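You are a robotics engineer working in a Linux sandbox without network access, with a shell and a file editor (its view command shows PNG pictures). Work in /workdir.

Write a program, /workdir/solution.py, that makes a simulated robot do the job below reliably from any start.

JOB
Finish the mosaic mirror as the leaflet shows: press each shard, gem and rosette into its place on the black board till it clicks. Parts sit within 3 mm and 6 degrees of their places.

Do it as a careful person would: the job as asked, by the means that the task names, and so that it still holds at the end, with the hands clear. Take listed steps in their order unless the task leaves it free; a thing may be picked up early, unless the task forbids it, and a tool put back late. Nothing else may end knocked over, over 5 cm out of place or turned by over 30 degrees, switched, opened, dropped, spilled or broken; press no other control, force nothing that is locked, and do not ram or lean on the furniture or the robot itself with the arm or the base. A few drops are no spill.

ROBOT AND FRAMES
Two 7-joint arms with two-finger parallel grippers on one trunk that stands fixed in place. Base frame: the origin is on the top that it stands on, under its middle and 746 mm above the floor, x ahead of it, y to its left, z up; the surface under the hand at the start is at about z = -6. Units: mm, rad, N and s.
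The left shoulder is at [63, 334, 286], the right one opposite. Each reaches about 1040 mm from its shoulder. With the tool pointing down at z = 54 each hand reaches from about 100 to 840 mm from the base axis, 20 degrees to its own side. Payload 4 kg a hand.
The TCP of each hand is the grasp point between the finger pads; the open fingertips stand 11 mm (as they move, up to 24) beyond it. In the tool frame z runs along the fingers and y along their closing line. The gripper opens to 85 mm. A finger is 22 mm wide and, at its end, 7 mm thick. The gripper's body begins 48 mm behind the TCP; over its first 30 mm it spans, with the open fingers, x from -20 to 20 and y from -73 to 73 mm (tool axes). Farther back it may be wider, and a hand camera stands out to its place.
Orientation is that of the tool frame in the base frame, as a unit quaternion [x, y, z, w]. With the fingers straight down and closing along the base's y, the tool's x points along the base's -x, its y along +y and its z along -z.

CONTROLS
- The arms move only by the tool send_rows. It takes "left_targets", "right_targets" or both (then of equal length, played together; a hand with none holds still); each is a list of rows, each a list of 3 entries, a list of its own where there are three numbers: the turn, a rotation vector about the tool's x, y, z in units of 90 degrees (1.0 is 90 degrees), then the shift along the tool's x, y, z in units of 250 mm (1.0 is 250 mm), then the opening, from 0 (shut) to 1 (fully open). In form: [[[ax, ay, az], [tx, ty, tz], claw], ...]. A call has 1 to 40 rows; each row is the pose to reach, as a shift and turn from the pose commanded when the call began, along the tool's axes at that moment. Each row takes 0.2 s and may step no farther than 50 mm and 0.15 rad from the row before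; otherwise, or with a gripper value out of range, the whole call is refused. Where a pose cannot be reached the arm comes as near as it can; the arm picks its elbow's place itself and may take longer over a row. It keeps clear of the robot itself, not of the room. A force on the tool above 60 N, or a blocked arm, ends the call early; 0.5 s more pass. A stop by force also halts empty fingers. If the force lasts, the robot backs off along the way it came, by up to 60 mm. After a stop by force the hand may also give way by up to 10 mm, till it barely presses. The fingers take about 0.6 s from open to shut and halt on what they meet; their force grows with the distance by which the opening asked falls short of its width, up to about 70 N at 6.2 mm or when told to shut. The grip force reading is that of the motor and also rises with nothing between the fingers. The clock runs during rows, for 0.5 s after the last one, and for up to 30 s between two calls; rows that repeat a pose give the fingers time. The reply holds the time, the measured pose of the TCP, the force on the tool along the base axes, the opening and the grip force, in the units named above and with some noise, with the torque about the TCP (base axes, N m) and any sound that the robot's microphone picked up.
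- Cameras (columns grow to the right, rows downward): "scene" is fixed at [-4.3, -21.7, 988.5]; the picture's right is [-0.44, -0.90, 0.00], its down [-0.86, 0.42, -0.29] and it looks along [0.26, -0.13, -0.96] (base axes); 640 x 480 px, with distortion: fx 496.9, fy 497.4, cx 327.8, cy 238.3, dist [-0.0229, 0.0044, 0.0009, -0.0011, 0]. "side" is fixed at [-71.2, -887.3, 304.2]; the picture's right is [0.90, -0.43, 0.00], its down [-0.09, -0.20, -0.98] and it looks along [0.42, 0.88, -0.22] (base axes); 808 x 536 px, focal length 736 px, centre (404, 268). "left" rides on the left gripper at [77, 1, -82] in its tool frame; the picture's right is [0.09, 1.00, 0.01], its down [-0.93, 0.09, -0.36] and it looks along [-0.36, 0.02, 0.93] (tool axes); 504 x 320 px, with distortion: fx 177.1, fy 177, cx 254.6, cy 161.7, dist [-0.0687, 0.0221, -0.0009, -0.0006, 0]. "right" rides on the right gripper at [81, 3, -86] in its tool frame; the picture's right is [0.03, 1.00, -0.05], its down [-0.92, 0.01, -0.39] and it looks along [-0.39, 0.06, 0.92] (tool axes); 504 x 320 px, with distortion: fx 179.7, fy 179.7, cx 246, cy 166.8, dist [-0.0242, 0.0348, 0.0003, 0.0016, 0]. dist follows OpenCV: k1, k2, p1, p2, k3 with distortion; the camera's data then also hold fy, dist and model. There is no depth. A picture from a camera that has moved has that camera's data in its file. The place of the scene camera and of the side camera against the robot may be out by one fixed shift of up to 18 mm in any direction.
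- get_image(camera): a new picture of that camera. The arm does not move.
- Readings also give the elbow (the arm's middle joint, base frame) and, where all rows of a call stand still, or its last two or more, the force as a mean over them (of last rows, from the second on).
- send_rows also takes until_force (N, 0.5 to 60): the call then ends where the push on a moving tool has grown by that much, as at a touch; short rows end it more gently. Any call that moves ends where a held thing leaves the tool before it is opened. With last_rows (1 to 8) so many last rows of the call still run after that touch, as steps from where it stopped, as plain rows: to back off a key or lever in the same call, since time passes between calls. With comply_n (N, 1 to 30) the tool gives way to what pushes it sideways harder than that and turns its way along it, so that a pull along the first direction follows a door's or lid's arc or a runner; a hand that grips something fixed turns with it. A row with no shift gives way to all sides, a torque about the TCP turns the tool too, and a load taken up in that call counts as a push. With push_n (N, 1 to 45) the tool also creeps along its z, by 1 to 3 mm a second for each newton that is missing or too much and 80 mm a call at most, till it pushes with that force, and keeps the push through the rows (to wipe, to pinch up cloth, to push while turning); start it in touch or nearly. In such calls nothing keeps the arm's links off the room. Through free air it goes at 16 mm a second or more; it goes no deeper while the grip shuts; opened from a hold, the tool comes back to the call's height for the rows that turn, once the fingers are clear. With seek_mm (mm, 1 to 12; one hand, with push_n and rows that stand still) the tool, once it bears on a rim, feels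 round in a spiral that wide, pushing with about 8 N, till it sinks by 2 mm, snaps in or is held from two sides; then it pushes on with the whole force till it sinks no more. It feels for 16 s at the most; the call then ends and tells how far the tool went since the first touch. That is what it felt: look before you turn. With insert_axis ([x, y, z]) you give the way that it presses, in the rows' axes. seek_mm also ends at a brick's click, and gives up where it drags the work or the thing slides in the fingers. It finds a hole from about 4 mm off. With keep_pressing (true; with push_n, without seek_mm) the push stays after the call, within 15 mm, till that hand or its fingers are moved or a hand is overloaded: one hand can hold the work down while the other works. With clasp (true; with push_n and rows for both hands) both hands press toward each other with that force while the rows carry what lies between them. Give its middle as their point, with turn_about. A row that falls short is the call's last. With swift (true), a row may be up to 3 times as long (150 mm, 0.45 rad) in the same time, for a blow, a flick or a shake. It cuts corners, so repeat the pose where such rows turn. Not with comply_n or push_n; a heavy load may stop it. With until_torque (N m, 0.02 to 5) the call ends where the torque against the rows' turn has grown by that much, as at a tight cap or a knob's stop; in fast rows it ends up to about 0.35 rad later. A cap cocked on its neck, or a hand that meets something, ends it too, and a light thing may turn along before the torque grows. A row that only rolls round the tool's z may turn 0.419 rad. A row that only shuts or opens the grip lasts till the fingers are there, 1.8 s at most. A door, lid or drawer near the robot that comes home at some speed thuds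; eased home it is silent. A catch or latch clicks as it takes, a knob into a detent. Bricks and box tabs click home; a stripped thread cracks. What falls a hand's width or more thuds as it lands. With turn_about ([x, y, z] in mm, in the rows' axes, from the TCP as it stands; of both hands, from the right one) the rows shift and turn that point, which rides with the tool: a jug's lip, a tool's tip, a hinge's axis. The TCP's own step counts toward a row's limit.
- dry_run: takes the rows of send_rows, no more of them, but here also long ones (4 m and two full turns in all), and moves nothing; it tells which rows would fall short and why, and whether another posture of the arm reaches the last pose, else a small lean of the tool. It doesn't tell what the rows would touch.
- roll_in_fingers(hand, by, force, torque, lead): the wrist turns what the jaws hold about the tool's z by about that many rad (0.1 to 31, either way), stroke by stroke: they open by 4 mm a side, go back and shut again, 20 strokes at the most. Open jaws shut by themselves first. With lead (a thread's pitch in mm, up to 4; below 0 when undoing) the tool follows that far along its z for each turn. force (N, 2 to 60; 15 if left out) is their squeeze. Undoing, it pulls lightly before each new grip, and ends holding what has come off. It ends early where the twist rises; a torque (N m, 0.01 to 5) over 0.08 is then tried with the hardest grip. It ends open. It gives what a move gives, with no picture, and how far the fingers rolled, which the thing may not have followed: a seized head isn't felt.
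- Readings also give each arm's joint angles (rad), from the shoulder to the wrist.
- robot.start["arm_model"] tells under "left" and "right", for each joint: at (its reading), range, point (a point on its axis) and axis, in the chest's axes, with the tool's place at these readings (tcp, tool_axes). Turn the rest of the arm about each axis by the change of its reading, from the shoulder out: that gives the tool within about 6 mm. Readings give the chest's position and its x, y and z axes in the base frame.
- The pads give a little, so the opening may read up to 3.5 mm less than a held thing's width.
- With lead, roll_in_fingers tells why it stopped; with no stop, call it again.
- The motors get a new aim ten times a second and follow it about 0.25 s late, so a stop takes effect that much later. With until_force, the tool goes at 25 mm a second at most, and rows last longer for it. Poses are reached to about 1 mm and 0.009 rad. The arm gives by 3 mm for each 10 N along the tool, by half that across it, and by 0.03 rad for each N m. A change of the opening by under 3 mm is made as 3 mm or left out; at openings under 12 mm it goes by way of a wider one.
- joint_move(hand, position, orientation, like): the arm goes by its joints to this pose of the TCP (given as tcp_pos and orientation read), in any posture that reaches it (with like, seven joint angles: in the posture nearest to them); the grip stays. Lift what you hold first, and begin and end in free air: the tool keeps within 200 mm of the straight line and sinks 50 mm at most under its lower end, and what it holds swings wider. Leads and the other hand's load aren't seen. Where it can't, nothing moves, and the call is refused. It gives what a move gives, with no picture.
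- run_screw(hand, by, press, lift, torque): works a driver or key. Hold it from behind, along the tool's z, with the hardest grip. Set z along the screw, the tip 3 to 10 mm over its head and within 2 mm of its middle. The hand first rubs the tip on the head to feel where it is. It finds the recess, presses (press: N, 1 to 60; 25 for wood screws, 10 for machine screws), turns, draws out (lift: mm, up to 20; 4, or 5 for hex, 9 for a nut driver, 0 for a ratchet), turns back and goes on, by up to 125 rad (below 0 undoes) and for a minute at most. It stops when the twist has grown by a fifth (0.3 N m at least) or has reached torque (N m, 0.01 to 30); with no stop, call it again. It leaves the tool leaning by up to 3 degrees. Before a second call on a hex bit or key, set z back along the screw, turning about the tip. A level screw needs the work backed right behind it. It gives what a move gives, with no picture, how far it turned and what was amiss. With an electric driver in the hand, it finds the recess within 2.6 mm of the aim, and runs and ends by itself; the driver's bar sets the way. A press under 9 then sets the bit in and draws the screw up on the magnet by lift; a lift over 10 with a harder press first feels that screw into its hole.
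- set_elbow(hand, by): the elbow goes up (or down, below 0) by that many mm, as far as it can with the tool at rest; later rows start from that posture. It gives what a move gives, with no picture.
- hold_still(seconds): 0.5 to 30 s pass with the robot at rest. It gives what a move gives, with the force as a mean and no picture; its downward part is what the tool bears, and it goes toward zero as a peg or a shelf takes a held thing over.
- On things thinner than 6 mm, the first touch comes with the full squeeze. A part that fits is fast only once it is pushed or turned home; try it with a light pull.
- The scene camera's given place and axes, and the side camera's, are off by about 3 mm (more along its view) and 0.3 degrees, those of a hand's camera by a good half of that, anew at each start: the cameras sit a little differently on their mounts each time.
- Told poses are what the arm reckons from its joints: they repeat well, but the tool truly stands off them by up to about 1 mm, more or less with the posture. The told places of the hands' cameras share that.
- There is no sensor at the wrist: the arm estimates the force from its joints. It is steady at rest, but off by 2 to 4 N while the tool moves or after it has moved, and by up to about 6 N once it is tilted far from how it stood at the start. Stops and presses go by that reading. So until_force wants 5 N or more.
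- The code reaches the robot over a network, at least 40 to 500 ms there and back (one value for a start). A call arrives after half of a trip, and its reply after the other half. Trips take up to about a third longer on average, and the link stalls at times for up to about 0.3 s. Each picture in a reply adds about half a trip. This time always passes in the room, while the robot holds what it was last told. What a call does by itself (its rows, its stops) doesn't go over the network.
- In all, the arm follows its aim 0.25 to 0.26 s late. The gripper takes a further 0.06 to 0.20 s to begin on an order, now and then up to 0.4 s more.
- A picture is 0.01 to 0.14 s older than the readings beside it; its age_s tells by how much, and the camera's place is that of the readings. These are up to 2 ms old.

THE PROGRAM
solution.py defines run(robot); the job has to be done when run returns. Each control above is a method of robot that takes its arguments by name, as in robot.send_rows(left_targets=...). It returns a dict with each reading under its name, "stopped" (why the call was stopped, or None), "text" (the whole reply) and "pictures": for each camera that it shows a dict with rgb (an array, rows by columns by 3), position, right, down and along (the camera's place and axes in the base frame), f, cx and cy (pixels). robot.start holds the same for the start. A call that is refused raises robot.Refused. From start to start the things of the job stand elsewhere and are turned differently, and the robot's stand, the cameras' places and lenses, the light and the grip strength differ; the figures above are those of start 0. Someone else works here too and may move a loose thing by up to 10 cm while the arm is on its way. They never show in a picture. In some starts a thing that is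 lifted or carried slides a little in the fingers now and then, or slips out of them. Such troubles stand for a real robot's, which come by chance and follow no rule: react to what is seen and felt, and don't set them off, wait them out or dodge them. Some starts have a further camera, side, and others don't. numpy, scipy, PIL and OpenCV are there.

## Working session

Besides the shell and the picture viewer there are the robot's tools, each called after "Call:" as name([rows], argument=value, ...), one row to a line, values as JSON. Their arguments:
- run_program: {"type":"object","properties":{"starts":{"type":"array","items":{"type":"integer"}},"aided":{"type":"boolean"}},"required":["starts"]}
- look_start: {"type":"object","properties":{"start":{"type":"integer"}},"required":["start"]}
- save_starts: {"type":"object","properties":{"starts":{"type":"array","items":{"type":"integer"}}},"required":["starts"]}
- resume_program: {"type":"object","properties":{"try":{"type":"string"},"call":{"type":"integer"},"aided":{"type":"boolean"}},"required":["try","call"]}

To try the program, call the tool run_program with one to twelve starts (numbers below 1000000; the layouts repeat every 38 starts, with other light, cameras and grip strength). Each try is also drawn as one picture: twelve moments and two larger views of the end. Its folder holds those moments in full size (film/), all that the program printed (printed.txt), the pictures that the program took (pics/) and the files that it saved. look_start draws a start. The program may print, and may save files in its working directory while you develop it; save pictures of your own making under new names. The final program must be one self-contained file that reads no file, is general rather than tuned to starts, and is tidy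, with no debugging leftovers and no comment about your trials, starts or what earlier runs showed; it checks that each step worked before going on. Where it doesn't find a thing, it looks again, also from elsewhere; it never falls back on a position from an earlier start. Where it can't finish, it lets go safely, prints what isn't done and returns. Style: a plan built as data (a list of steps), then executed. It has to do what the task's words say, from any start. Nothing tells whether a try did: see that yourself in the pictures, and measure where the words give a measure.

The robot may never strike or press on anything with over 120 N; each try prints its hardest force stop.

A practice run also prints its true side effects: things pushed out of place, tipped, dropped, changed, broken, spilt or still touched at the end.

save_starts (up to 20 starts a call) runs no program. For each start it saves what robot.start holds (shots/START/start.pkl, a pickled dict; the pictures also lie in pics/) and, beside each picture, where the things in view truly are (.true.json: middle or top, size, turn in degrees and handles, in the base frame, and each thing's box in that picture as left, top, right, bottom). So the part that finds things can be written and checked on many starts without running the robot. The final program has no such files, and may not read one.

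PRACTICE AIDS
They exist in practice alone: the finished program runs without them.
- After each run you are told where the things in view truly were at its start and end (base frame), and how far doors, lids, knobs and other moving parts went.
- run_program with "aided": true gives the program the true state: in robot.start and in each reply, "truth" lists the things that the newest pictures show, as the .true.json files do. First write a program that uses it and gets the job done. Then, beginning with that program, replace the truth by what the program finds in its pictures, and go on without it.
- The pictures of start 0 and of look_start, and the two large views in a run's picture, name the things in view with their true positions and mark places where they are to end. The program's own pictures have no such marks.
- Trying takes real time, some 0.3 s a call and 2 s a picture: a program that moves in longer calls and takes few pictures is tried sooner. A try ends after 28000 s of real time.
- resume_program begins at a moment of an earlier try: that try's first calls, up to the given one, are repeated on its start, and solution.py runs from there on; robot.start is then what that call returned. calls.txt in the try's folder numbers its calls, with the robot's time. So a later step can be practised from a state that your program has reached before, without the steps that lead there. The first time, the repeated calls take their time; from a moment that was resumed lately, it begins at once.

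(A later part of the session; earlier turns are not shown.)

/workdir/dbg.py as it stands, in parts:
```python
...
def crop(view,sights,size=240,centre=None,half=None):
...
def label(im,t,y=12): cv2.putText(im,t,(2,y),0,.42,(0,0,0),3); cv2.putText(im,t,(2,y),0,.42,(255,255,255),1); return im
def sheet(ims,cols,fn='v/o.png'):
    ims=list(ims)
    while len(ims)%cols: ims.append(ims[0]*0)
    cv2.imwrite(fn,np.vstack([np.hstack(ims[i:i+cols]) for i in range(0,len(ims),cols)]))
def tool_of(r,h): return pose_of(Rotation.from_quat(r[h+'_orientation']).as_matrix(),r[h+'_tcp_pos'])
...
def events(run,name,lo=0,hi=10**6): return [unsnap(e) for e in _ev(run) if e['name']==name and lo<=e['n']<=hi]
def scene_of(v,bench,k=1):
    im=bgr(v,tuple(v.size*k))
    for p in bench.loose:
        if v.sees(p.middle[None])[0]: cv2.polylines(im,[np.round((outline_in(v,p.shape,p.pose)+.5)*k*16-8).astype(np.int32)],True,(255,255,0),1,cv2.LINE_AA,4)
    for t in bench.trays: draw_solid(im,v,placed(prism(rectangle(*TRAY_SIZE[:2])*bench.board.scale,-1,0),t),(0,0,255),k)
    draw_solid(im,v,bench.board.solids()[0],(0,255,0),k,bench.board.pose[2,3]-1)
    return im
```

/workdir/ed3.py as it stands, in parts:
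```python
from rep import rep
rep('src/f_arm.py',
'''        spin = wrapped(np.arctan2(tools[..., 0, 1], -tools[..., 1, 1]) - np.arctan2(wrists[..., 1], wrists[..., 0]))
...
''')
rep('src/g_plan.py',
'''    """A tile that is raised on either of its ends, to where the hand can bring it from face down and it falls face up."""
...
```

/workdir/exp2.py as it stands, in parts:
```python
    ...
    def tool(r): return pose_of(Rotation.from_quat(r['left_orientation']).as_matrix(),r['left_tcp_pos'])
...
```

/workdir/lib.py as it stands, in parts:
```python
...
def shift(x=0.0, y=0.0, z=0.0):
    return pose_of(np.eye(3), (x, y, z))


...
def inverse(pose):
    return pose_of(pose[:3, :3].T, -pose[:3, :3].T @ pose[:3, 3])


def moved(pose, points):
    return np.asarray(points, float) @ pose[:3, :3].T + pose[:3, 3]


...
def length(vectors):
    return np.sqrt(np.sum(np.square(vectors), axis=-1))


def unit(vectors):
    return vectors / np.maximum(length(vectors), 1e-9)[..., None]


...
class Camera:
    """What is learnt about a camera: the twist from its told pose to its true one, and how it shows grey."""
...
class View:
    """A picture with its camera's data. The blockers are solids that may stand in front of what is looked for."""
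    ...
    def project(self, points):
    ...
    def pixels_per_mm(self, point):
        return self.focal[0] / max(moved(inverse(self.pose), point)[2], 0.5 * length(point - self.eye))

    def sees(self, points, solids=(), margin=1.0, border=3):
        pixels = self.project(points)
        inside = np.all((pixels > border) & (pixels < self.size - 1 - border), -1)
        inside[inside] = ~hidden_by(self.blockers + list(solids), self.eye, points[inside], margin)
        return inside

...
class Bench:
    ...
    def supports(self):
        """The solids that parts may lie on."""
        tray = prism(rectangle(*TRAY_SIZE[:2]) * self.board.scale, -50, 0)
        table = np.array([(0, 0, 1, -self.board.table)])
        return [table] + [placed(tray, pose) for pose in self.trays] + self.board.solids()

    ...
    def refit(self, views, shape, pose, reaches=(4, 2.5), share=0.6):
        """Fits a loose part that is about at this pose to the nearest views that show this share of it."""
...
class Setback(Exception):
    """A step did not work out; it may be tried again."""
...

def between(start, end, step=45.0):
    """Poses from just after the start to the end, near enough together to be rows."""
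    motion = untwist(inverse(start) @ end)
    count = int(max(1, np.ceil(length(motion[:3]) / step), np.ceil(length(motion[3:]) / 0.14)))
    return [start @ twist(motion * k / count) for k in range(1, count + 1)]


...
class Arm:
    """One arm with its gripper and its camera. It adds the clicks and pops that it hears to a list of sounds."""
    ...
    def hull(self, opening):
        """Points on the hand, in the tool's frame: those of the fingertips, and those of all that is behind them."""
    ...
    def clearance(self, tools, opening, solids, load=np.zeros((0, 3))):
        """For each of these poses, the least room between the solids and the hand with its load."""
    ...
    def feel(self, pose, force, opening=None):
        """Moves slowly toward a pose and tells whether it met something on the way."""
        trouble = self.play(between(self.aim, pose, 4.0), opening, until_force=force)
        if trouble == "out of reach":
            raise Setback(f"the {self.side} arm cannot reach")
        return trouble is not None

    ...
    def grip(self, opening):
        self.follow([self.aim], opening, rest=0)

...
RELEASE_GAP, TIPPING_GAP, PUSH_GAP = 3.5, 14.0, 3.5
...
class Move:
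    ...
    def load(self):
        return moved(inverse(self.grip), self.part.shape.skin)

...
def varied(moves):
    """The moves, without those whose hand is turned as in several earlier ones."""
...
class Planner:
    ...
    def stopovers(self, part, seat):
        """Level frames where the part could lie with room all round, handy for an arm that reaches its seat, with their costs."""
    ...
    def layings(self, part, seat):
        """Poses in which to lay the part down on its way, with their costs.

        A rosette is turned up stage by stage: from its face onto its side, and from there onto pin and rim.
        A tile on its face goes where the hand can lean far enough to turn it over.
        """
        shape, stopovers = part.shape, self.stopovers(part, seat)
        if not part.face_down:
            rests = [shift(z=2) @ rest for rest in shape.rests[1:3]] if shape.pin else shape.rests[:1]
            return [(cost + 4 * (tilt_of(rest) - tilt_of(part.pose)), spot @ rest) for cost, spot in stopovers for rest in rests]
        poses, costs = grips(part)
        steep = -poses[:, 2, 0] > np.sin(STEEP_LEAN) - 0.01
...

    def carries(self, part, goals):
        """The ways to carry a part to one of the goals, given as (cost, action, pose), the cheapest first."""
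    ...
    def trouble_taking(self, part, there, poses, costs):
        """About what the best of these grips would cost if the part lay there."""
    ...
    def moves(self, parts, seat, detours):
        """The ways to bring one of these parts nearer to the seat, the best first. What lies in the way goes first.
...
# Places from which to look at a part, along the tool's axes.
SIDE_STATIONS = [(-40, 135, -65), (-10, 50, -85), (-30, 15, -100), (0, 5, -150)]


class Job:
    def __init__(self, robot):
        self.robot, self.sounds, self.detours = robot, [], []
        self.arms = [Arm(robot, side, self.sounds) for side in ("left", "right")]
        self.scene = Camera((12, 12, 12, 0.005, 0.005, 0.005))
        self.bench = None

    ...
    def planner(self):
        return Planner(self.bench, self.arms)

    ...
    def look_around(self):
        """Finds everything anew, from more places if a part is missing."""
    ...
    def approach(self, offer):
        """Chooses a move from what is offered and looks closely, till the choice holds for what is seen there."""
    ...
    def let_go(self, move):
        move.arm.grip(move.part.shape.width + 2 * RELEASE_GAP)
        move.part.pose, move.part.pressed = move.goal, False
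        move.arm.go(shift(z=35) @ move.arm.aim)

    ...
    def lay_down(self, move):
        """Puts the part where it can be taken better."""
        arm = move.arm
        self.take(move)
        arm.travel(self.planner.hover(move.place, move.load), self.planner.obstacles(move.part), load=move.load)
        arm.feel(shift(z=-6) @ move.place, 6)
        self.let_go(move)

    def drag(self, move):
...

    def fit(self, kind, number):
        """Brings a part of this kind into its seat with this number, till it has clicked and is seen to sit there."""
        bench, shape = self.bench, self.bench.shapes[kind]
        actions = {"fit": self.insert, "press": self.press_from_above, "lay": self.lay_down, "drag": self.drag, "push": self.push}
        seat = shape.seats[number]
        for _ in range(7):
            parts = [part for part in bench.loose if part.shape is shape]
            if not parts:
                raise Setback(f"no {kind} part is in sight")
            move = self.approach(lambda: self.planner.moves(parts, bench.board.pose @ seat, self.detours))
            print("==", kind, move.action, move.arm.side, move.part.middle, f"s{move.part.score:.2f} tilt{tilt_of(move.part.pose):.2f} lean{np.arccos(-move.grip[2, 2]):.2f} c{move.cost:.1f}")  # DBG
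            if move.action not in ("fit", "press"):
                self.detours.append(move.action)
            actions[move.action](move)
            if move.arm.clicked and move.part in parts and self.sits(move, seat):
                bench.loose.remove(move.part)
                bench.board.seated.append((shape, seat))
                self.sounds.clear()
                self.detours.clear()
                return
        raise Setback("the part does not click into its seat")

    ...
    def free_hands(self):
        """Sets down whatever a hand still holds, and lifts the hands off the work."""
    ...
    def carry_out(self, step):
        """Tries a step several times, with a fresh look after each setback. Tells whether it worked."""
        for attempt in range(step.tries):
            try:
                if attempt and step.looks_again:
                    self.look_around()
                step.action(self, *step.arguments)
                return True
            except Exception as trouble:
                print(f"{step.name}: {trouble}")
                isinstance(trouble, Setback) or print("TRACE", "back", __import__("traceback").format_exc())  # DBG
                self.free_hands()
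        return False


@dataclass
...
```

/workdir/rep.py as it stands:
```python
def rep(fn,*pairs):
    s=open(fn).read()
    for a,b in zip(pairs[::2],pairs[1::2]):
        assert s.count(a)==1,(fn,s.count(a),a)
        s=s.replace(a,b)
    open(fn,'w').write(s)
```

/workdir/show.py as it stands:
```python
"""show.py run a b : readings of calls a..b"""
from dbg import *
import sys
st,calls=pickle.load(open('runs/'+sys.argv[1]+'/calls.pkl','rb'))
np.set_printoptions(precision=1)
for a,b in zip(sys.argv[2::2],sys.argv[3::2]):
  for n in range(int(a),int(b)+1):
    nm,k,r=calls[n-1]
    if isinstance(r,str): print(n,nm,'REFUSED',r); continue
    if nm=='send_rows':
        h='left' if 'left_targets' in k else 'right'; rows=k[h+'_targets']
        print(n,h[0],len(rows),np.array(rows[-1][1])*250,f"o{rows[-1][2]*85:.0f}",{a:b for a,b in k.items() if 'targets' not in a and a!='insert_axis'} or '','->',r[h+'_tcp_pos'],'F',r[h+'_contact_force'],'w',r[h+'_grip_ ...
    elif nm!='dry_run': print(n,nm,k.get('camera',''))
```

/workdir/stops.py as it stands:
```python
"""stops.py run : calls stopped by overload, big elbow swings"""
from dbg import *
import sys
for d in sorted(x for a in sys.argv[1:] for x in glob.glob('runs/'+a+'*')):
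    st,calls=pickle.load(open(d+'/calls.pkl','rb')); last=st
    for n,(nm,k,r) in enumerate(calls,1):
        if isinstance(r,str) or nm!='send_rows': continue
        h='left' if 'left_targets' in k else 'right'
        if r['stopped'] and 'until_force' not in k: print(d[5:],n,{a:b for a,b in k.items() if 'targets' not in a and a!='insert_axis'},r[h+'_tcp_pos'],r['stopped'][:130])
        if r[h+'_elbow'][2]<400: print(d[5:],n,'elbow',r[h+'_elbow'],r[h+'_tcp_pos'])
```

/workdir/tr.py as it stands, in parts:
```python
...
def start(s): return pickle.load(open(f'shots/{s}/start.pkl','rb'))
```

```bash
cd /workdir; cat > ed4.py <<'EOF'
from rep import rep
rep('src/g_plan.py',
'''        options = [(cost, replace(part, pose=spot @ shape.rests[1])) for cost, spot in stopovers]
        return [(cost + self.trouble_taking(part, there, poses[steep], costs[steep]) / 2, there.pose) for cost, there in options]
''','''        options = [(cost, replace(part, pose=spot @ shape.rests[1])) for cost, spot in stopovers]
        return [(cost + self.trouble_taking(part, there, poses[steep], costs[steep]) / 2, there.pose)
                for cost, there in options if length(there.middle - part.middle) > 40]
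''')
rep('src/f_arm.py',
'''def between(start''','''class DeadEnd(Exception):
    """A step has failed so often in the same way that it is not tried again."""


def between(start''')
rep('src/h_job.py',
'''        self.robot, self.sounds, self.detours = robot, [], []
''','''        self.robot, self.sounds, self.detours, self.misfits = robot, [], [], 0
''',
'''        move.arm.grip(move.part.shape.width + 2 * RELEASE_GAP)
''','''        move.arm.grip(move.release)
''',
'''        arm.feel(shift(z=-6) @ move.place, 6)
        self.let_go(move)
''','''        arm.feel(shift(z=-6 * (move.action == "lay")) @ move.place, 6)
        self.let_go(move)
''',
'''"lay": self.lay_down, "drag": self.drag, "push": self.push}
''','''"lay": self.lay_down, "tip": self.lay_down,
                   "drag": self.drag, "push": self.push, "topple": self.push}
''',
'''                self.detours.clear()
                return
        raise''','''                self.detours, self.misfits = [], 0
                return
            if move.action == "fit":
                self.note_misfit(move.part)
            elif move.action in ("tip", "topple"):
                self.look_around()
        raise''',
'''    def fit(self, kind, number):
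''','''    def note_misfit(self, part):
        """A tile that fails to go in again and again may look the same from both sides, and be face down."""
        self.misfits += 1
        if self.misfits == MOST_MISFITS:
            raise DeadEnd("the part does not go into its seat")
        if self.misfits % 3 == 0 and not part.shape.pin:
            part.pose = part.pose @ part.shape.rests[1]

    def fit(self, kind, number):
''',
'''            except Exception as trouble:
                print(f"{step.name}: {trouble}")
                isinstance(trouble, Setback) or print("TRACE", "back", __import__("traceback").format_exc())  # DBG
                self.free_hands()
''','''            except Exception as trouble:
                print(f"{step.name}: {trouble}")
                isinstance(trouble, Setback) or print("TRACE", "back", __import__("traceback").format_exc())  # DBG
                self.free_hands()
                if isinstance(trouble, DeadEnd):
                    break
''',
'''(0, 5, -150)]
''','''(0, 5, -150)]
MOST_MISFITS = 9
''')
EOF
python ed4.py; sh build.sh; python undefined.py lib.py; cat exp_push.py
```

```text
_moves = Planner.moves
def moves(self, parts, seat, detours):
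    if not detours and not parts[0].shape.pin and not parts[0].shape.alike(parts[0].pose, shift(z=2.5) @ seat, 4.0, 0.1):
        yield from itertools.islice((m for m in self.slides(parts[0], {"drag": np.inf, "push": 0}) if length((m.goal - m.part.pose)[:3, 3]) > 30), 60)
    yield from _moves(self, parts, seat, detours)
Planner.moves = moves
LEAFLET = [("teal", "pink", "yellow", "blue"), ("red", "green")]
```

```bash
cd /workdir; cat > exp_flip.py <<'EOF'


_fit, DONE = Job.fit, set()
MODES = {"teal": "down", "pink": "down", "yellow": "down", "blue": "edge", "purple": "edge", "gem": "down"}
LEAFLET = [("teal", "pink", "yellow", "blue"), ("purple",), ("gem",)]


def fit(self, kind, number):
    global OTHER_FACE_DOUBT
    if kind in MODES and kind not in DONE:
        bench, shape = self.bench, self.bench.shapes[kind]
        seat = bench.board.pose @ shape.seats[number]
        part = min((p for p in bench.loose if p.shape is shape), key=lambda p: length(p.middle - seat[:3, 3]))
        DONE.add(kind)
        if MODES[kind] == "down":
            OTHER_FACE_DOUBT, old = 9, OTHER_FACE_DOUBT
            try:
                part.pose = part.pose @ shape.rests[1]
                for _ in range(3):
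                    move = self.approach(lambda: self.planner.moves([part], seat, []))
                    print("== SETUP", kind, move.action, move.arm.side)
                    self.lay_down(move)
                    if move.action == "tip":
                        break
            finally:
                OTHER_FACE_DOUBT = old
        else:
            goals = [(c, "lay", spot @ rest) for c, spot in self.planner.stopovers(part, seat) for rest in shape.rests[2:]]
            move = self.approach(lambda: varied(self.planner.carries(part, goals)))
            print("== SETUP", kind, "edge", move.arm.side)
            old = part.pose
            self.lay_down(move)
            part.pose = old
        raise Setback("set up on purpose")
    _fit(self, kind, number)


Job.fit = fit
EOF
cat lib.py exp_flip.py hooks.py tail_dbg.py > solution.py; python -c "import solution"
```

```text
(no output)
```

Call:
run_program(starts=[467408,732916])

```text
start 467408: the program ran to its end; ended at 1381 s after 669 calls; force stops 0; side effects: none; picture: runs/026_start467408/film.png
truly, at the start (base frame, mm): black mirror board middle [346.0, 62.0, 8.0], turned -84.0 degrees; blue shard middle [351.0, 269.0, 19.0], turned -31.0 degrees; yellow shard middle [244.0, -167.0, 19.0], turned -101.0 degrees; pink shard middle [296.0, 393.0, 19.0], turned 151.0 degrees; teal shard middle [304.0, -268.0, 19.0], turned -179.0 degrees; orange shard middle [254.0, 265.0, 19.0], turned 178.0 degrees; purple shard middle [493.0, -192.0, 19.0], turned 156.0 degrees; green shard middle [417.0, -256.0, 19.0], turned -32.0 degrees; red shard middle [186.0, 365.0, 19.0], turned -44.0 degrees; white gem middle [471.0, 364.0, 19.0], turned 37.0 degrees; white gem middle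 [380.0, -160.0, 19.0], turned 15.0 degrees; gold rosette middle [425.0, 423.0, 14.0], turned 8.0 degrees; gold rosette middle [478.0, -122.0, 14.0], turned 108.0 degrees; gold rosette middle [440.0, 268.0, 14.0], turned -84.0 degrees; gold rosette middle [494.0, -277.0, 14.0], turned -79.0 degrees; second shard tray middle [383.0, -210.0, 4.0], turned -84.0 degrees
truly, at the end (base frame, mm): black mirror board middle [346.0, 62.0, 8.0], turned -84.0 degrees; blue shard middle [394.0, 15.0, 21.0], turned -84.0 degrees; yellow shard middle [408.0, 70.0, 21.0], turned -85.0 degrees; pink shard middle [379.0, 124.0, 21.0], turned -84.0 degrees; teal shard middle [327.0, 134.0, 21.0], turned -85.0 degrees; orange shard middle [254.0, 265.0, 19.0], turned 178.0 degrees; purple shard middle [261.0, 58.0, 21.0], turned -84.0 degrees; green shard middle [417.0, -256.0, 19.0], turned -32.0 degrees; red shard middle [186.0, 365.0, 19.0], turned -44.0 degrees; white gem middle [322.0, 186.0, 21.0], turned 95.0 degrees; white gem middle [380.0, -160.0, 19.0], turned 15.0 degrees; gold rosette middle [425.0, 423.0, 14.0], turned 8.0 degrees; gold rosette middle [479.0, -123.0, 14.0], turned 109.0 degrees; gold rosette middle [440.0, 268.0, 14.0], turned -84.0 degrees; gold rosette middle [494.0, -277.0, 14.0], turned -79.0 degrees
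[81] press in the teal shard: set up on purpose
[139] press in the teal shard: the fingers met something on their way down
[245] press in the pink shard: the pink part is not where it was
[332] press in the yellow shard: set up on purpose
[448] press in the blue shard: set up on purpose
[552] press in the purple shard: the right arm finds no way
[613] press in gem 1: the gem part is not where it was
[669] The mosaic mirror is finished.

start 732916: the program ran to its end; ended at 2093 s after 1084 calls; force stops 1, the hardest at 60 N; side effects: none; picture: runs/026_start732916/film.png
truly, at the start (base frame, mm): black mirror board middle [266.0, -55.0, 5.0], turned -93.0 degrees; blue shard middle [218.0, -410.0, 15.0], turned 86.0 degrees; yellow shard middle [210.0, 163.0, 11.0], turned 40.0 degrees; pink shard middle [388.0, 247.0, 15.0], turned -92.0 degrees; teal shard middle [332.0, -298.0, 15.0], turned -90.0 degrees; orange shard middle [198.0, -264.0, 15.0], turned 170.0 degrees; purple shard middle [356.0, 150.0, 15.0], turned -103.0 degrees; green shard middle [310.0, -405.0, 15.0], turned 112.0 degrees; red shard middle [222.0, 301.0, 12.0], turned -98.0 degrees; white gem middle [481.0, 198.0, 15.0], turned 142.0 degrees; white gem middle [463.0, -343.0, 4.0], turned 106.0 degrees; gold rosette middle [460.0, 265.0, 11.0], turned -123.0 degrees; gold rosette middle [402.0, -282.0, 11.0], turned -104.0 degrees; gold rosette middle [447.0, 126.0, 11.0], turned -81.0 degrees; gold rosette middle [398.0, -422.0, 11.0], turned 32.0 degrees; blue shorts middle [478.0, 453.0, 34.0], its own corners (two of the hem, then the upper outer ends) [[491.0, 498.0, 2.0], [360.0, 493.0, 2.0], [358.0, 389.0, 6.0], [505.0, 358.0, 3.0]], the middle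 of its top edge [402.0, 435.0, 2.0], 18% lying open
truly, at the end (base frame, mm): 
[96] press in the teal shard: the right arm finds no way
[158] press in the pink shard: the pink part is not where it was
[218] press in the yellow shard: the yellow part is not where it was
[290] press in the blue shard: set up on purpose
[407] press in the purple shard: set up on purpose
[526] press in gem 1: set up on purpose
[688] press in gem 1: the gem part is not where it was
[874] press in gem 1: the gem part is not where it was
[912] press in gem 1: the gem part is not where it was
[1081] press in gem 1: the part does not go into its seat
[1084] Not done: press in gem 1; move the hands clear
```

```bash
cd /workdir; for s in 467408 732916; do echo == $s; grep -v "held\|seated" runs/026_start$s/log.txt | cut -c1-130; done
```

```text
== 467408
[71] == SETUP teal tip right
[81] press in the teal shard: set up on purpose
[119] == teal lay left [409.2 329.   18.5] s0.91 tilt3.14 lean3.14 c10.3
[136] == teal tip right [490.3  19.    6.2] s0.90 tilt3.14 lean2.00 c15.3
[139] press in the teal shard: the fingers met something on their way down
[175] == teal tip right [490.2  19.1   6.2] s0.91 tilt3.14 lean2.00 c15.3
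[220] == teal fit left [411.7 316.7  18.5] s0.89 tilt0.00 lean0.00 c0.9
[230] contact [ 0.8 -0.4  2.2] False
[232] heard snap [-4.1, 4.4, 40.3]
[245] press in the pink shard: the pink part is not where it was
[282] == pink push right [299.4 396.1  18.5] s0.90 tilt0.00 lean0.42 c10.2
[295] == pink fit right [292.9 377.4  18.5] s0.88 tilt0.00 lean0.19 c3.6
[305] contact [-0.1  0.5  1.6] False
[308] heard snap [-5.9, -11.9, 41.7]
[322] == SETUP yellow tip left
[332] press in the yellow shard: set up on purpose
[369] == yellow tip left [380.2 353.7  18.5] s0.87 tilt3.14 lean2.19 c16.4
[414] == yellow fit left [390.6 350.2  18.5] s0.82 tilt0.00 lean0.00 c0.9
[424] contact [ 0.4 -0.2  1.8] False
[426] heard snap [-4.8, 6.5, 37.3]
[438] == SETUP blue edge left
[448] press in the blue shard: set up on purpose
[485] == blue topple right [489.7  28.   20.2] s0.66 tilt1.57 lean1.57 c0.1
[528] == blue fit left [489.7  -1.3   6.2] s0.85 tilt0.00 lean0.00 c0.9
[538] contact [-0.3  0.6  2.3] False
[541] heard snap [-7.6, 7.4, 43.5]
[552] press in the purple shard: the right arm finds no way
[587] == purple fit right [ 492.9 -190.8   18.5] s0.86 tilt0.00 lean0.00 c0.8
[597] contact [ 0.2 -0.   2.3] False
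[599] heard snap [-2.6, -9.0, 37.6]
[613] press in gem 1: the gem part is not where it was
[649] == gem fit left [422.6 379.4  18.5] s0.92 tilt0.00 lean0.00 c0.7
[659] contact [-0.3  0.   2.2] False
[661] heard snap [-6.8, 4.4, 41.6]
[669] The mosaic mirror is finished.
[669] cpu 253 s
== 732916
[71] == SETUP teal lay right
[96] press in the teal shard: the right arm finds no way
[133] == teal fit right [430.6 -57.6   3.9] s0.84 tilt0.00 lean0.00 c0.8
[143] contact [ 0.2 -0.2  2.8] False
[144] heard snap [2.0, -4.1, 20.2]
[158] press in the pink shard: the pink part is not where it was
[196] == pink fit left [384.3 248.4  15. ] s0.84 tilt0.00 lean0.00 c0.7
[206] contact [ 0.1 -0.3  1.7] False
[207] heard snap [-3.3, 4.2, 23.5]
[218] press in the yellow shard: the yellow part is not where it was
[257] == yellow fit right [209.4 164.8  10.9] s0.78 tilt0.23 lean0.00 c2.0
[267] contact [ 0.1 -0.1  2. ] False
[268] heard snap [-1.8, -0.7, 22.0]
[280] == SETUP blue edge right
[290] press in the blue shard: set up on purpose
[328] == blue topple left [ 389.3 -126.7   16.2] s0.50 tilt1.57 lean1.57 c0.0
[371] == blue fit left [ 389.3 -103.5    3.9] s0.72 tilt0.00 lean0.00 c0.9
[381] contact [0.  0.6 2.5] False
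[382] heard snap [-2.3, 3.2, 18.0]
[397] == SETUP purple edge right
[407] press in the purple shard: set up on purpose
[446] == purple topple right [157.5 120.9  15.7] s0.70 tilt1.57 lean1.57 c0.1
[490] == purple fit right [133.3 121.4   3.9] s0.90 tilt0.00 lean0.00 c0.8
[500] contact [ 0.2 -0.1  2.4] False
[501] heard snap [2.9, -2.2, 27.6]
[516] == SETUP gem tip left
[526] press in gem 1: set up on purpose
[565] == gem fit left [338.4 150.6  15. ] s0.86 tilt0.00 lean0.00 c0.6
[575] contact [-0.2 -0.1  0.4] False
[592] == gem press right [262.5  58.7  19.6] s0.93 tilt0.00 lean0.00 c0.0
[612] == gem fit left [263.   58.2  19.6] s0.82 tilt0.00 lean0.00 c1.7
[622] contact [-0.4  0.1  2.5] False
[637] == gem press right [262.2  59.2  19.6] s0.94 tilt0.00 lean0.00 c0.0
[657] == gem fit left [262.6  58.1  19.6] s0.90 tilt0.00 lean0.00 c2.0
[667] contact [-0.9 -0.   3.6] False
[688] press in gem 1: the gem part is not where it was
[726] == gem press right [262.4  59.4  19.6] s0.94 tilt0.00 lean0.00 c0.0
[747] == gem fit left [262.4  58.1  19.6] s0.90 tilt0.00 lean0.00 c2.1
[757] contact [-0.7 -0.3  3.4] False
[773] == gem press right [262.1  59.4  19.6] s0.94 tilt0.00 lean0.00 c0.0
[795] == gem fit left [262.1  58.3  19.6] s0.91 tilt0.00 lean0.00 c1.8
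[805] contact [-0.2  0.3  2.1] False
[821] == gem press right [262.3  59.   19.6] s0.91 tilt0.00 lean0.00 c0.0
[841] == gem fit left [262.8  57.7  19.6] s0.91 tilt0.00 lean0.00 c2.3
[851] contact [-0.2  0.   5.7] False
[874] press in gem 1: the gem part is not where it was
[912] press in gem 1: the gem part is not where it was
[950] == gem press right [262.9  59.   19.6] s0.89 tilt0.00 lean0.00 c0.0
[972] == gem fit left [263.2  57.7  19.6] s0.88 tilt0.00 lean0.00 c2.3
[982] contact [-0.1  0.1  5.3] False
[999] == gem press right [262.4  59.   19.6] s0.92 tilt0.00 lean0.00 c0.0
[1019] == gem fit left [262.5  57.9  19.6] s0.92 tilt0.00 lean0.00 c1.9
[1029] contact [-0.1  0.7  4.9] False
[1044] == gem press right [262.1  58.8  19.6] s0.93 tilt0.00 lean0.00 c0.0
[1065] == gem fit left [262.5  58.2  19.6] s0.88 tilt0.00 lean0.00 c1.7
[1075] contact [-0.2  0.2  4.8] False
[1081] press in gem 1: the part does not go into its seat
[1081] TRACE back Traceback (most recent call last):
  File "solution.py", line 2044, in carry_out
    step.action(self, *step.arguments)
    ~~~~~~~~~~~^^^^^^^^^^^^^^^^^^^^^^^
  File "solution.py", line 2117, in fit
    _fit(self, kind, number)
    ~~~~^^^^^^^^^^^^^^^^^^^^
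  File "solution.py", line 2014, in fit
    self.note_misfit(move.part)
    ~~~~~~~~~~~~~~~~^^^^^^^^^^^
  File "solution.py", line 1988, in note_misfit
    raise DeadEnd("the part does not go into its seat")
<run_path>.DeadEnd: the part does not go into its seat

[1084] Not done: press in gem 1; move the hands clear
[1084] cpu 384 s
```

```bash
cd /workdir; cat > t56.py <<'EOF'
from dbg import *
import sys
ims=[]
for a in sys.argv[1:]:
    r,n=a.split(':'); e=events('start'+r,'inspect',0,int(n))[-1]; b,views,p=e['args']
    print(a,e['n'],e['result'],len(views),[round(v.sees(moved(p.pose,p.shape.skin),b.fixtures).mean(),2) for v in views],[round(b.refit([v],p.shape,p.pose,share=.1).score,2) for v in views])
    ims.append(np.hstack([label(scene_of(v,b),a) for v in (views*2)[-2:]]))
sheet(ims,1)
EOF
python t56.py 467408:245 467408:613 732916:688 732916:874 | sed 's/np.float64//g'; python show.py 026_start467408 128 142 | cut -c1-200;  python show.py 026_start467408 545 554 | cut -c1-200; python show.py 026_start732916 80 97 | cut -c1-200; python stops.py 026 | cut -c1-200 | head
```

```text
467408:245 245 False 2 [(1.0), (0.29)] [(0.25), (0.35)]
467408:613 613 False 2 [(1.0), (1.0)] [(0.96), (0.32)]
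732916:688 688 False 2 [(1.0), (1.0)] [(-2.17), (-0.33)]
732916:874 874 False 2 [(1.0), (1.0)] [(0.51), (0.08)]
128 l 1 [0. 0. 0.] o43  -> [490.7, 18.8, 24.1] F [-0.9, -0.1, 0.4] w 42.9 0.2  
129 l 3 [  0.    0.1 -35. ] o43  -> [490.2, 19.2, 59.2] F [0.0, 0.2, -0.1] w 42.9 0.1  
131 l 24 [-478.4  232.8 -390.5] o85  -> [256.1, 497.9, 447.6] F [0.4, -0.9, 0.2] w 85.3 0.1  
134 r 24 [-144.4 -533.2  380.1] o50  -> [490.6, 0.4, 66.4] F [0.7, -1.7, -0.8] w 50.5 0.0  
135 get_image right
138 r 6 [ 0.1 -0.   0.1] o50  -> [490.4, 0.4, 66.3] F [0.1, -1.5, -1.0] w 50.5 0.0  
139 r 11 [-38.   -0.1  17.6] o50 {'until_force': 9} -> [490.6, 1.0, 28.9] F [-0.2, -2.6, 0.8] w 50.5 0.1 stopped in row 11 (right hand): the force on the tool changed by as mu 
140 r 5 [ 59.7  -0.2 -28.4] o50  -> [490.6, 0.3, 95.1] F [0.0, -2.7, 0.3] w 50.5 0.0  
142 r 18 [ 110.6 -156.3   16.3] o85  -> [334.9, 61.6, 189.4] F [0.7, -1.2, 0.2] w 85.3 0.0  
545 get_image left
547 l 23 [ 287.5 -406.2 -375.8] o85  -> [259.3, 496.5, 452.0] F [-0.9, -0.6, -1.0] w 85.3 0.1  
548 joint_move 
551 r 18 [  29.8 -383.1  338.1] o50  -> [528.1, -223.2, 111.6] F [0.2, -0.4, -0.4] w 50.0 0.0  
552 get_image right
554 r 17 [-266.5 -180.3  144.8] o85  -> [335.5, 61.6, 189.7] F [0.4, 0.9, 0.5] w 84.8 0.0  
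80 r 1 [0. 0. 0.] o39  -> [429.6, -58.5, 23.3] F [3.9, 1.9, 2.0] w 39.6 0.0  
81 r 3 [ -0.1  -0.  -35. ] o39  -> [429.6, -58.7, 58.3] F [0.0, 2.1, 1.0] w 39.6 0.1  
83 r 22 [-442.3 -169.6 -389.2] o85  -> [261.1, -499.1, 450.5] F [2.0, 2.6, -0.4] w 84.8 0.1  
86 l 25 [-259.7  497.1  361.1] o46  -> [380.3, -49.5, 89.2] F [-3.0, -0.9, 1.6] w 46.4 0.1  
87 get_image left
89 l 7 [  9.4 -49.7  24. ] o46  -> [430.6, -58.7, 65.2] F [-1.4, -2.1, 0.5] w 46.4 0.0  
90 get_image left
92 l 26 [-556.6  169.7 -386.4] o85  -> [260.0, 496.3, 452.4] F [-1.5, -1.3, 0.5] w 85.2 0.0  
95 r 28 [-153.9 -446.5  330.5] o46  -> [429.9, -58.1, 119.0] F [1.1, -0.4, 2.7] w 46.1 0.0  
96 get_image right
026_start467408 74 elbow [422.9, -147.9, 395.1] [303.7, -257.7, 33.7]
026_start467408 75 elbow [423.1, -148.2, 396.9] [303.5, -257.8, 33.7]
026_start467408 78 elbow [456.1, -215.9, 373.9] [412.2, 319.5, 66.7]
026_start467408 79 elbow [459.9, -216.9, 350.1] [410.4, 318.4, 42.5]
026_start467408 80 elbow [460.9, -218.1, 345.0] [410.3, 318.5, 42.4]
026_start467408 81 elbow [450.9, -215.1, 390.1] [410.8, 318.5, 77.2]
026_start467408 134 elbow [421.9, -517.9, 391.0] [490.6, 0.4, 66.4]
026_start467408 138 elbow [420.9, -522.1, 385.8] [490.4, 0.4, 66.3]
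026_start467408 139 elbow [429.0, -521.0, 352.9] [490.6, 1.0, 28.9]
026_start467408 178 elbow [434.0, -498.9, 380.9] [490.7, 0.6, 28.7]
```

View /workdir/v/o.png

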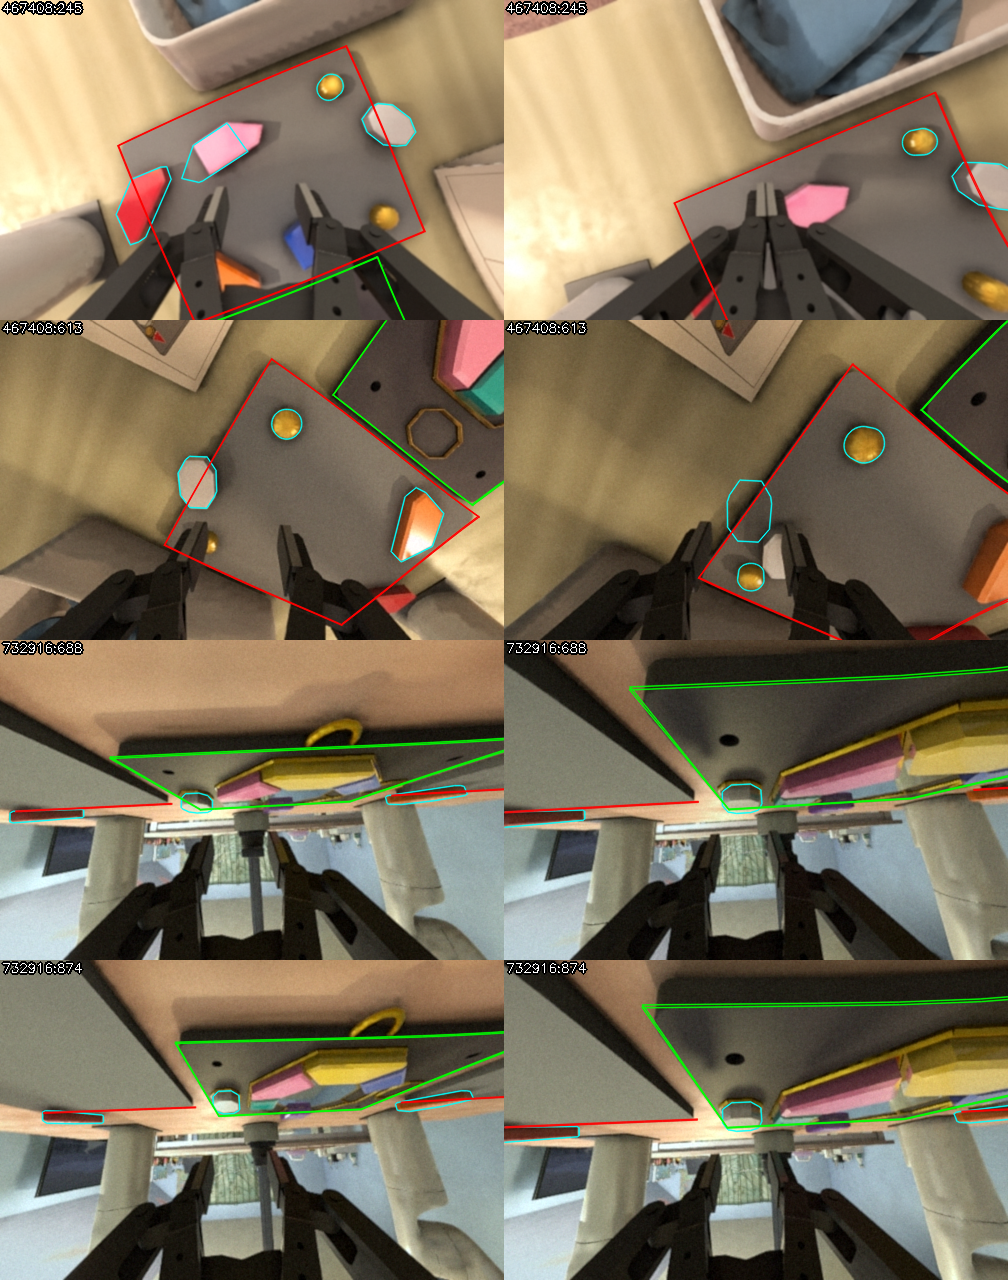

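```bash
cd /workdir; python show.py 026_start467408 176 186 | cut -c1-170; python stops.py 026 | grep -v elbow | cut -c1-200 | head; python t56.py 732916:158 732916:218 | sed 's/np.float64//g'; python - <<'EOF'
from dbg import *
st,calls=pickle.load(open('runs/026_start467408/calls.pkl','rb'))
print(calls[138][2]['text'][:600])
print(calls[138][1]['right_targets'][-1])
EOF
```

```text
177 r 6 [ 1.6  1.3 -0.5] o50  -> [491.1, 0.3, 66.8] F [0.1, -1.8, 0.2] w 50.5 0.0  
178 r 11 [-38.3  -0.5  18. ] o50 {'until_force': 9} -> [490.7, 0.6, 28.7] F [-1.0, -1.7, 7.5] w 50.5 0.1  
179 r 1 [0. 0. 0.] o0  -> [490.3, 1.3, 28.1] F [0.4, -1.8, 6.8] w 35.9 31.8  
180 r 4 [ 34.3   0.4 -17.3] o0  -> [490.5, -1.1, 63.5] F [0.4, -1.6, -0.7] w 35.9 31.6  
182 r 30 [126.5 -82.8 281.3] o0  -> [409.3, 307.8, 66.7] F [-0.2, -1.0, -0.6] w 35.9 32.4  
183 r 7 [20.1 -0.7 13.9] o0 {'until_force': 6} -> [410.0, 307.7, 42.8] F [-0.3, -2.0, 0.1] w 35.9 32.4  
184 r 1 [0. 0. 0.] o64  -> [409.9, 307.7, 42.7] F [-0.3, -1.9, 0.4] w 63.7 0.2  
185 r 3 [-28.9  -0.1 -19.8] o64  -> [410.2, 307.6, 77.5] F [-0.1, -0.5, -0.5] w 63.7 0.1  
026_start732916 1031 {} [262.5, 57.7, 41.2] stopped in row 4 (left hand): the force on the tool passed its limit at 60 N (the readings are from after the stop); the commanded
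732916:158 158 False 2 [(1.0), (1.0)] [(0.52), (0.44)]
732916:218 218 False 2 [(1.0), (1.0)] [(0.25), (0.3)]
t: 308.1
left_tcp_pos: [256.3, 497.8, 447.6]
left_orientation: [0.938, 0.346, 0.001, 0.002]
left_contact_force: [0.4, -0.7, 0.2]
left_torque: [0.08, -0.04, 0.05]
left_grip_width: 85.3
left_finger_force: 0.0
left_joint angles: [-0.546, -0.129, 0.141, 1.525, 0.012, 1.742, -0.017]
left_elbow: [12.0, 307.1, 703.0]
right_tcp_pos: [490.6, 1.0, 28.9]
right_orientation: [0.602, 0.594, 0.379, -0.376]
right_contact_force: [-0.2, -2.6, 0.8]
right_torque: [0.2, -0.26, 0.14]
right_grip_width: 50.5
right_finger_force: 0.1
right_joint angles: [-0.459, 1.422, -0.911, 1.838, -0.785, 0.297, 2.496]
right_elbow: 
[[0.0020704666359329083, 0.00028263226317884265, 0.003284341204025132], [-0.15181489250553148, -0.0002743106663092476, 0.07046466937541998], 0.5863276132205415]
```

View /workdir/v/o.png

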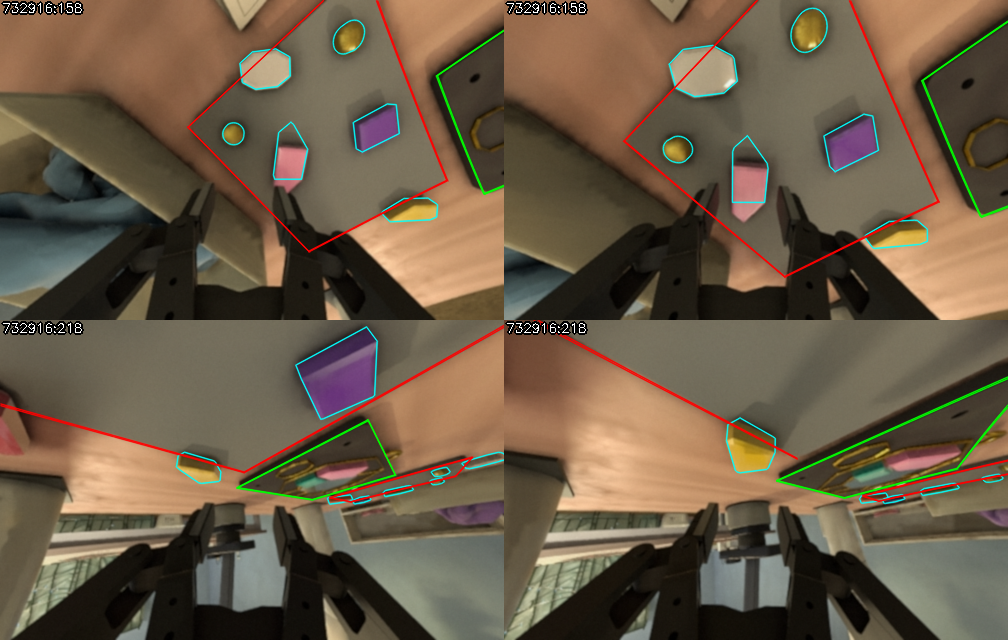

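```bash
cd /workdir; python - <<'EOF'
from dbg import *
st,calls=pickle.load(open('runs/026_start467408/calls.pkl','rb'))
for i in (176,177,178,179):
    r=calls[i][2]; print(i+1,r['right_tcp_pos'],r['right_contact_force'],r['right_torque'])
e=events('026_start467408','moves',170,176)[-1]; B=e['args'][0]['bench']; arm=e['args'][0]['arms'][1]
T=tool_of(calls[177][2],'right')
for p in B.loose:
    if length(p.middle-T[:3,3])<260:
        P=moved(inverse(T)@p.pose,p.shape.vertices); k=P[:,0].argmax(); print(p.shape.kind,p.middle,P[k],arm.clearance(T,50,[p.solid]))
print([arm.clearance(T,50,[s])[0].round(1) for s in B.supports()[:4]+B.fixtures])
EOF
ls runs/026_start467408/film
```

```text
177 [491.1, 0.3, 66.8] [0.1, -1.8, 0.2] [0.13, -0.21, 0.1]
178 [490.7, 0.6, 28.7] [-1.0, -1.7, 7.5] [-0.74, -0.11, 0.0]
179 [490.3, 1.3, 28.1] [0.4, -1.8, 6.8] [-0.61, -0.14, 0.22]
180 [490.5, -1.1, 63.5] [0.4, -1.6, -0.7] [0.2, -0.17, 0.18]
rosette [ 478.75 -121.29   17.8 ] [-53.04  -9.99 -97.69] [13.56]
purple [ 491.82 -190.29   18.55] [ -75.41   -6.84 -151.32] [21.]
gem [ 379.94 -158.67   18.55] [ -60.43 -108.07 -121.8 ] [21.]
teal [490.16  19.15   6.21] [  3.43 -16.5   40.28] [6.64]
[np.float64(11.2), np.float64(21.0), np.float64(10.6), np.float64(6.7), np.float64(21.0), np.float64(21.0), np.float64(21.0), np.float64(21.0), np.float64(21.0), np.float64(10.1), np.float64(21.0), np.float64(21.0), np.float64(6.4)]
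00_0s.png
01_48s.png
02_91s.png
03_170s.png
04_276s.png
05_383s.png
06_569s.png
07_722s.png
08_855s.png
09_1046s.png
10_1166s.png
11_1381s.png
```

```bash
cd /workdir; python - <<'EOF'
from dbg import *; from tr import *
ims=[]
for s in range(38):
    st=start(s)
    if 'side' not in st['pictures']: continue
    class R: start=st
    v=View(st['pictures']['side'],Camera(None))
    for h in('left','right'):
        a=Arm(R,h,[]); c=moved(a.tool,(0,0,-110))
        if v.sees(c[None],border=70)[0] and abs(unit(v.eye-c)@a.tool[:3,0])<.35 and len(ims)<8:
            u=v.project(c); half=150*v.pixels_per_mm(c); im=crop(v,[],380,u,half); k=190/half
            ims.append(im.copy())
            for p in (v.project(moved(a.tool,a.hull(85)[1]))-u)*k+190: cv2.circle(im,tuple(p.round().astype(int)),1,(0,255,0),-1)
            for p in (v.project(moved(a.tool,[(-53,-10,-98)]))-u)*k+190: cv2.circle(im,tuple(p.round().astype(int)),3,(0,0,255),-1)
            ims.append(label(im,f'{s} {h}'))
sheet(ims,4)
EOF
```

```text
Traceback (most recent call last):
  File "<stdin>", line 16, in <module>
  File "/workdir/dbg.py", line 22, in sheet
    cv2.imwrite(fn,np.vstack([np.hstack(ims[i:i+cols]) for i in range(0,len(ims),cols)]))
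                   ~~~~~~~~~^^^^^^^^^^^^^^^^^^^^^^^^^^^^^^^^^^^^^^^^^^^^^^^^^^^^^^^^^^^^
ValueError: need at least one array to concatenate
```

View /workdir/v/o.png

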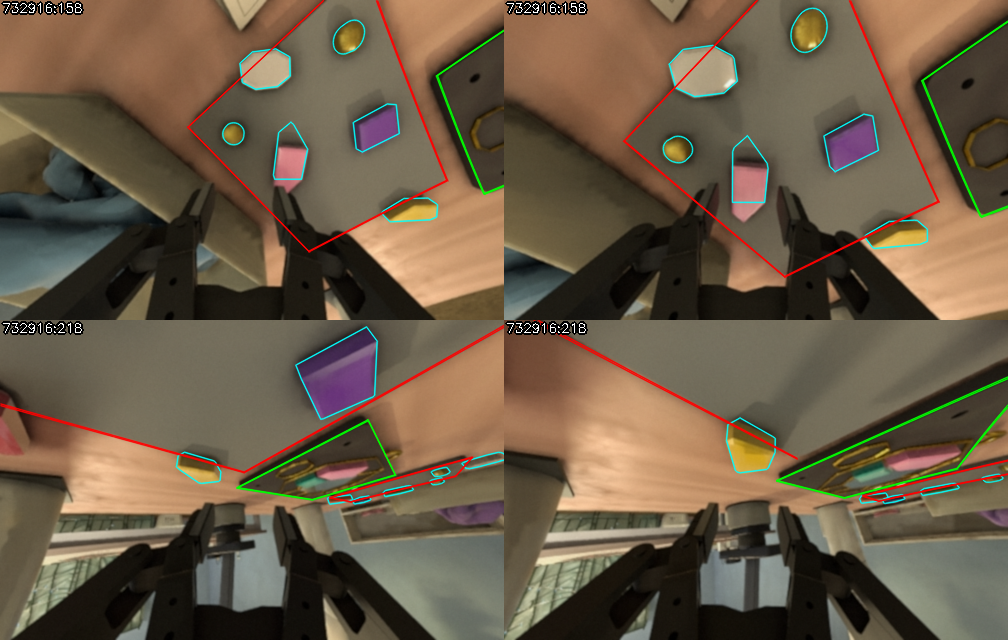

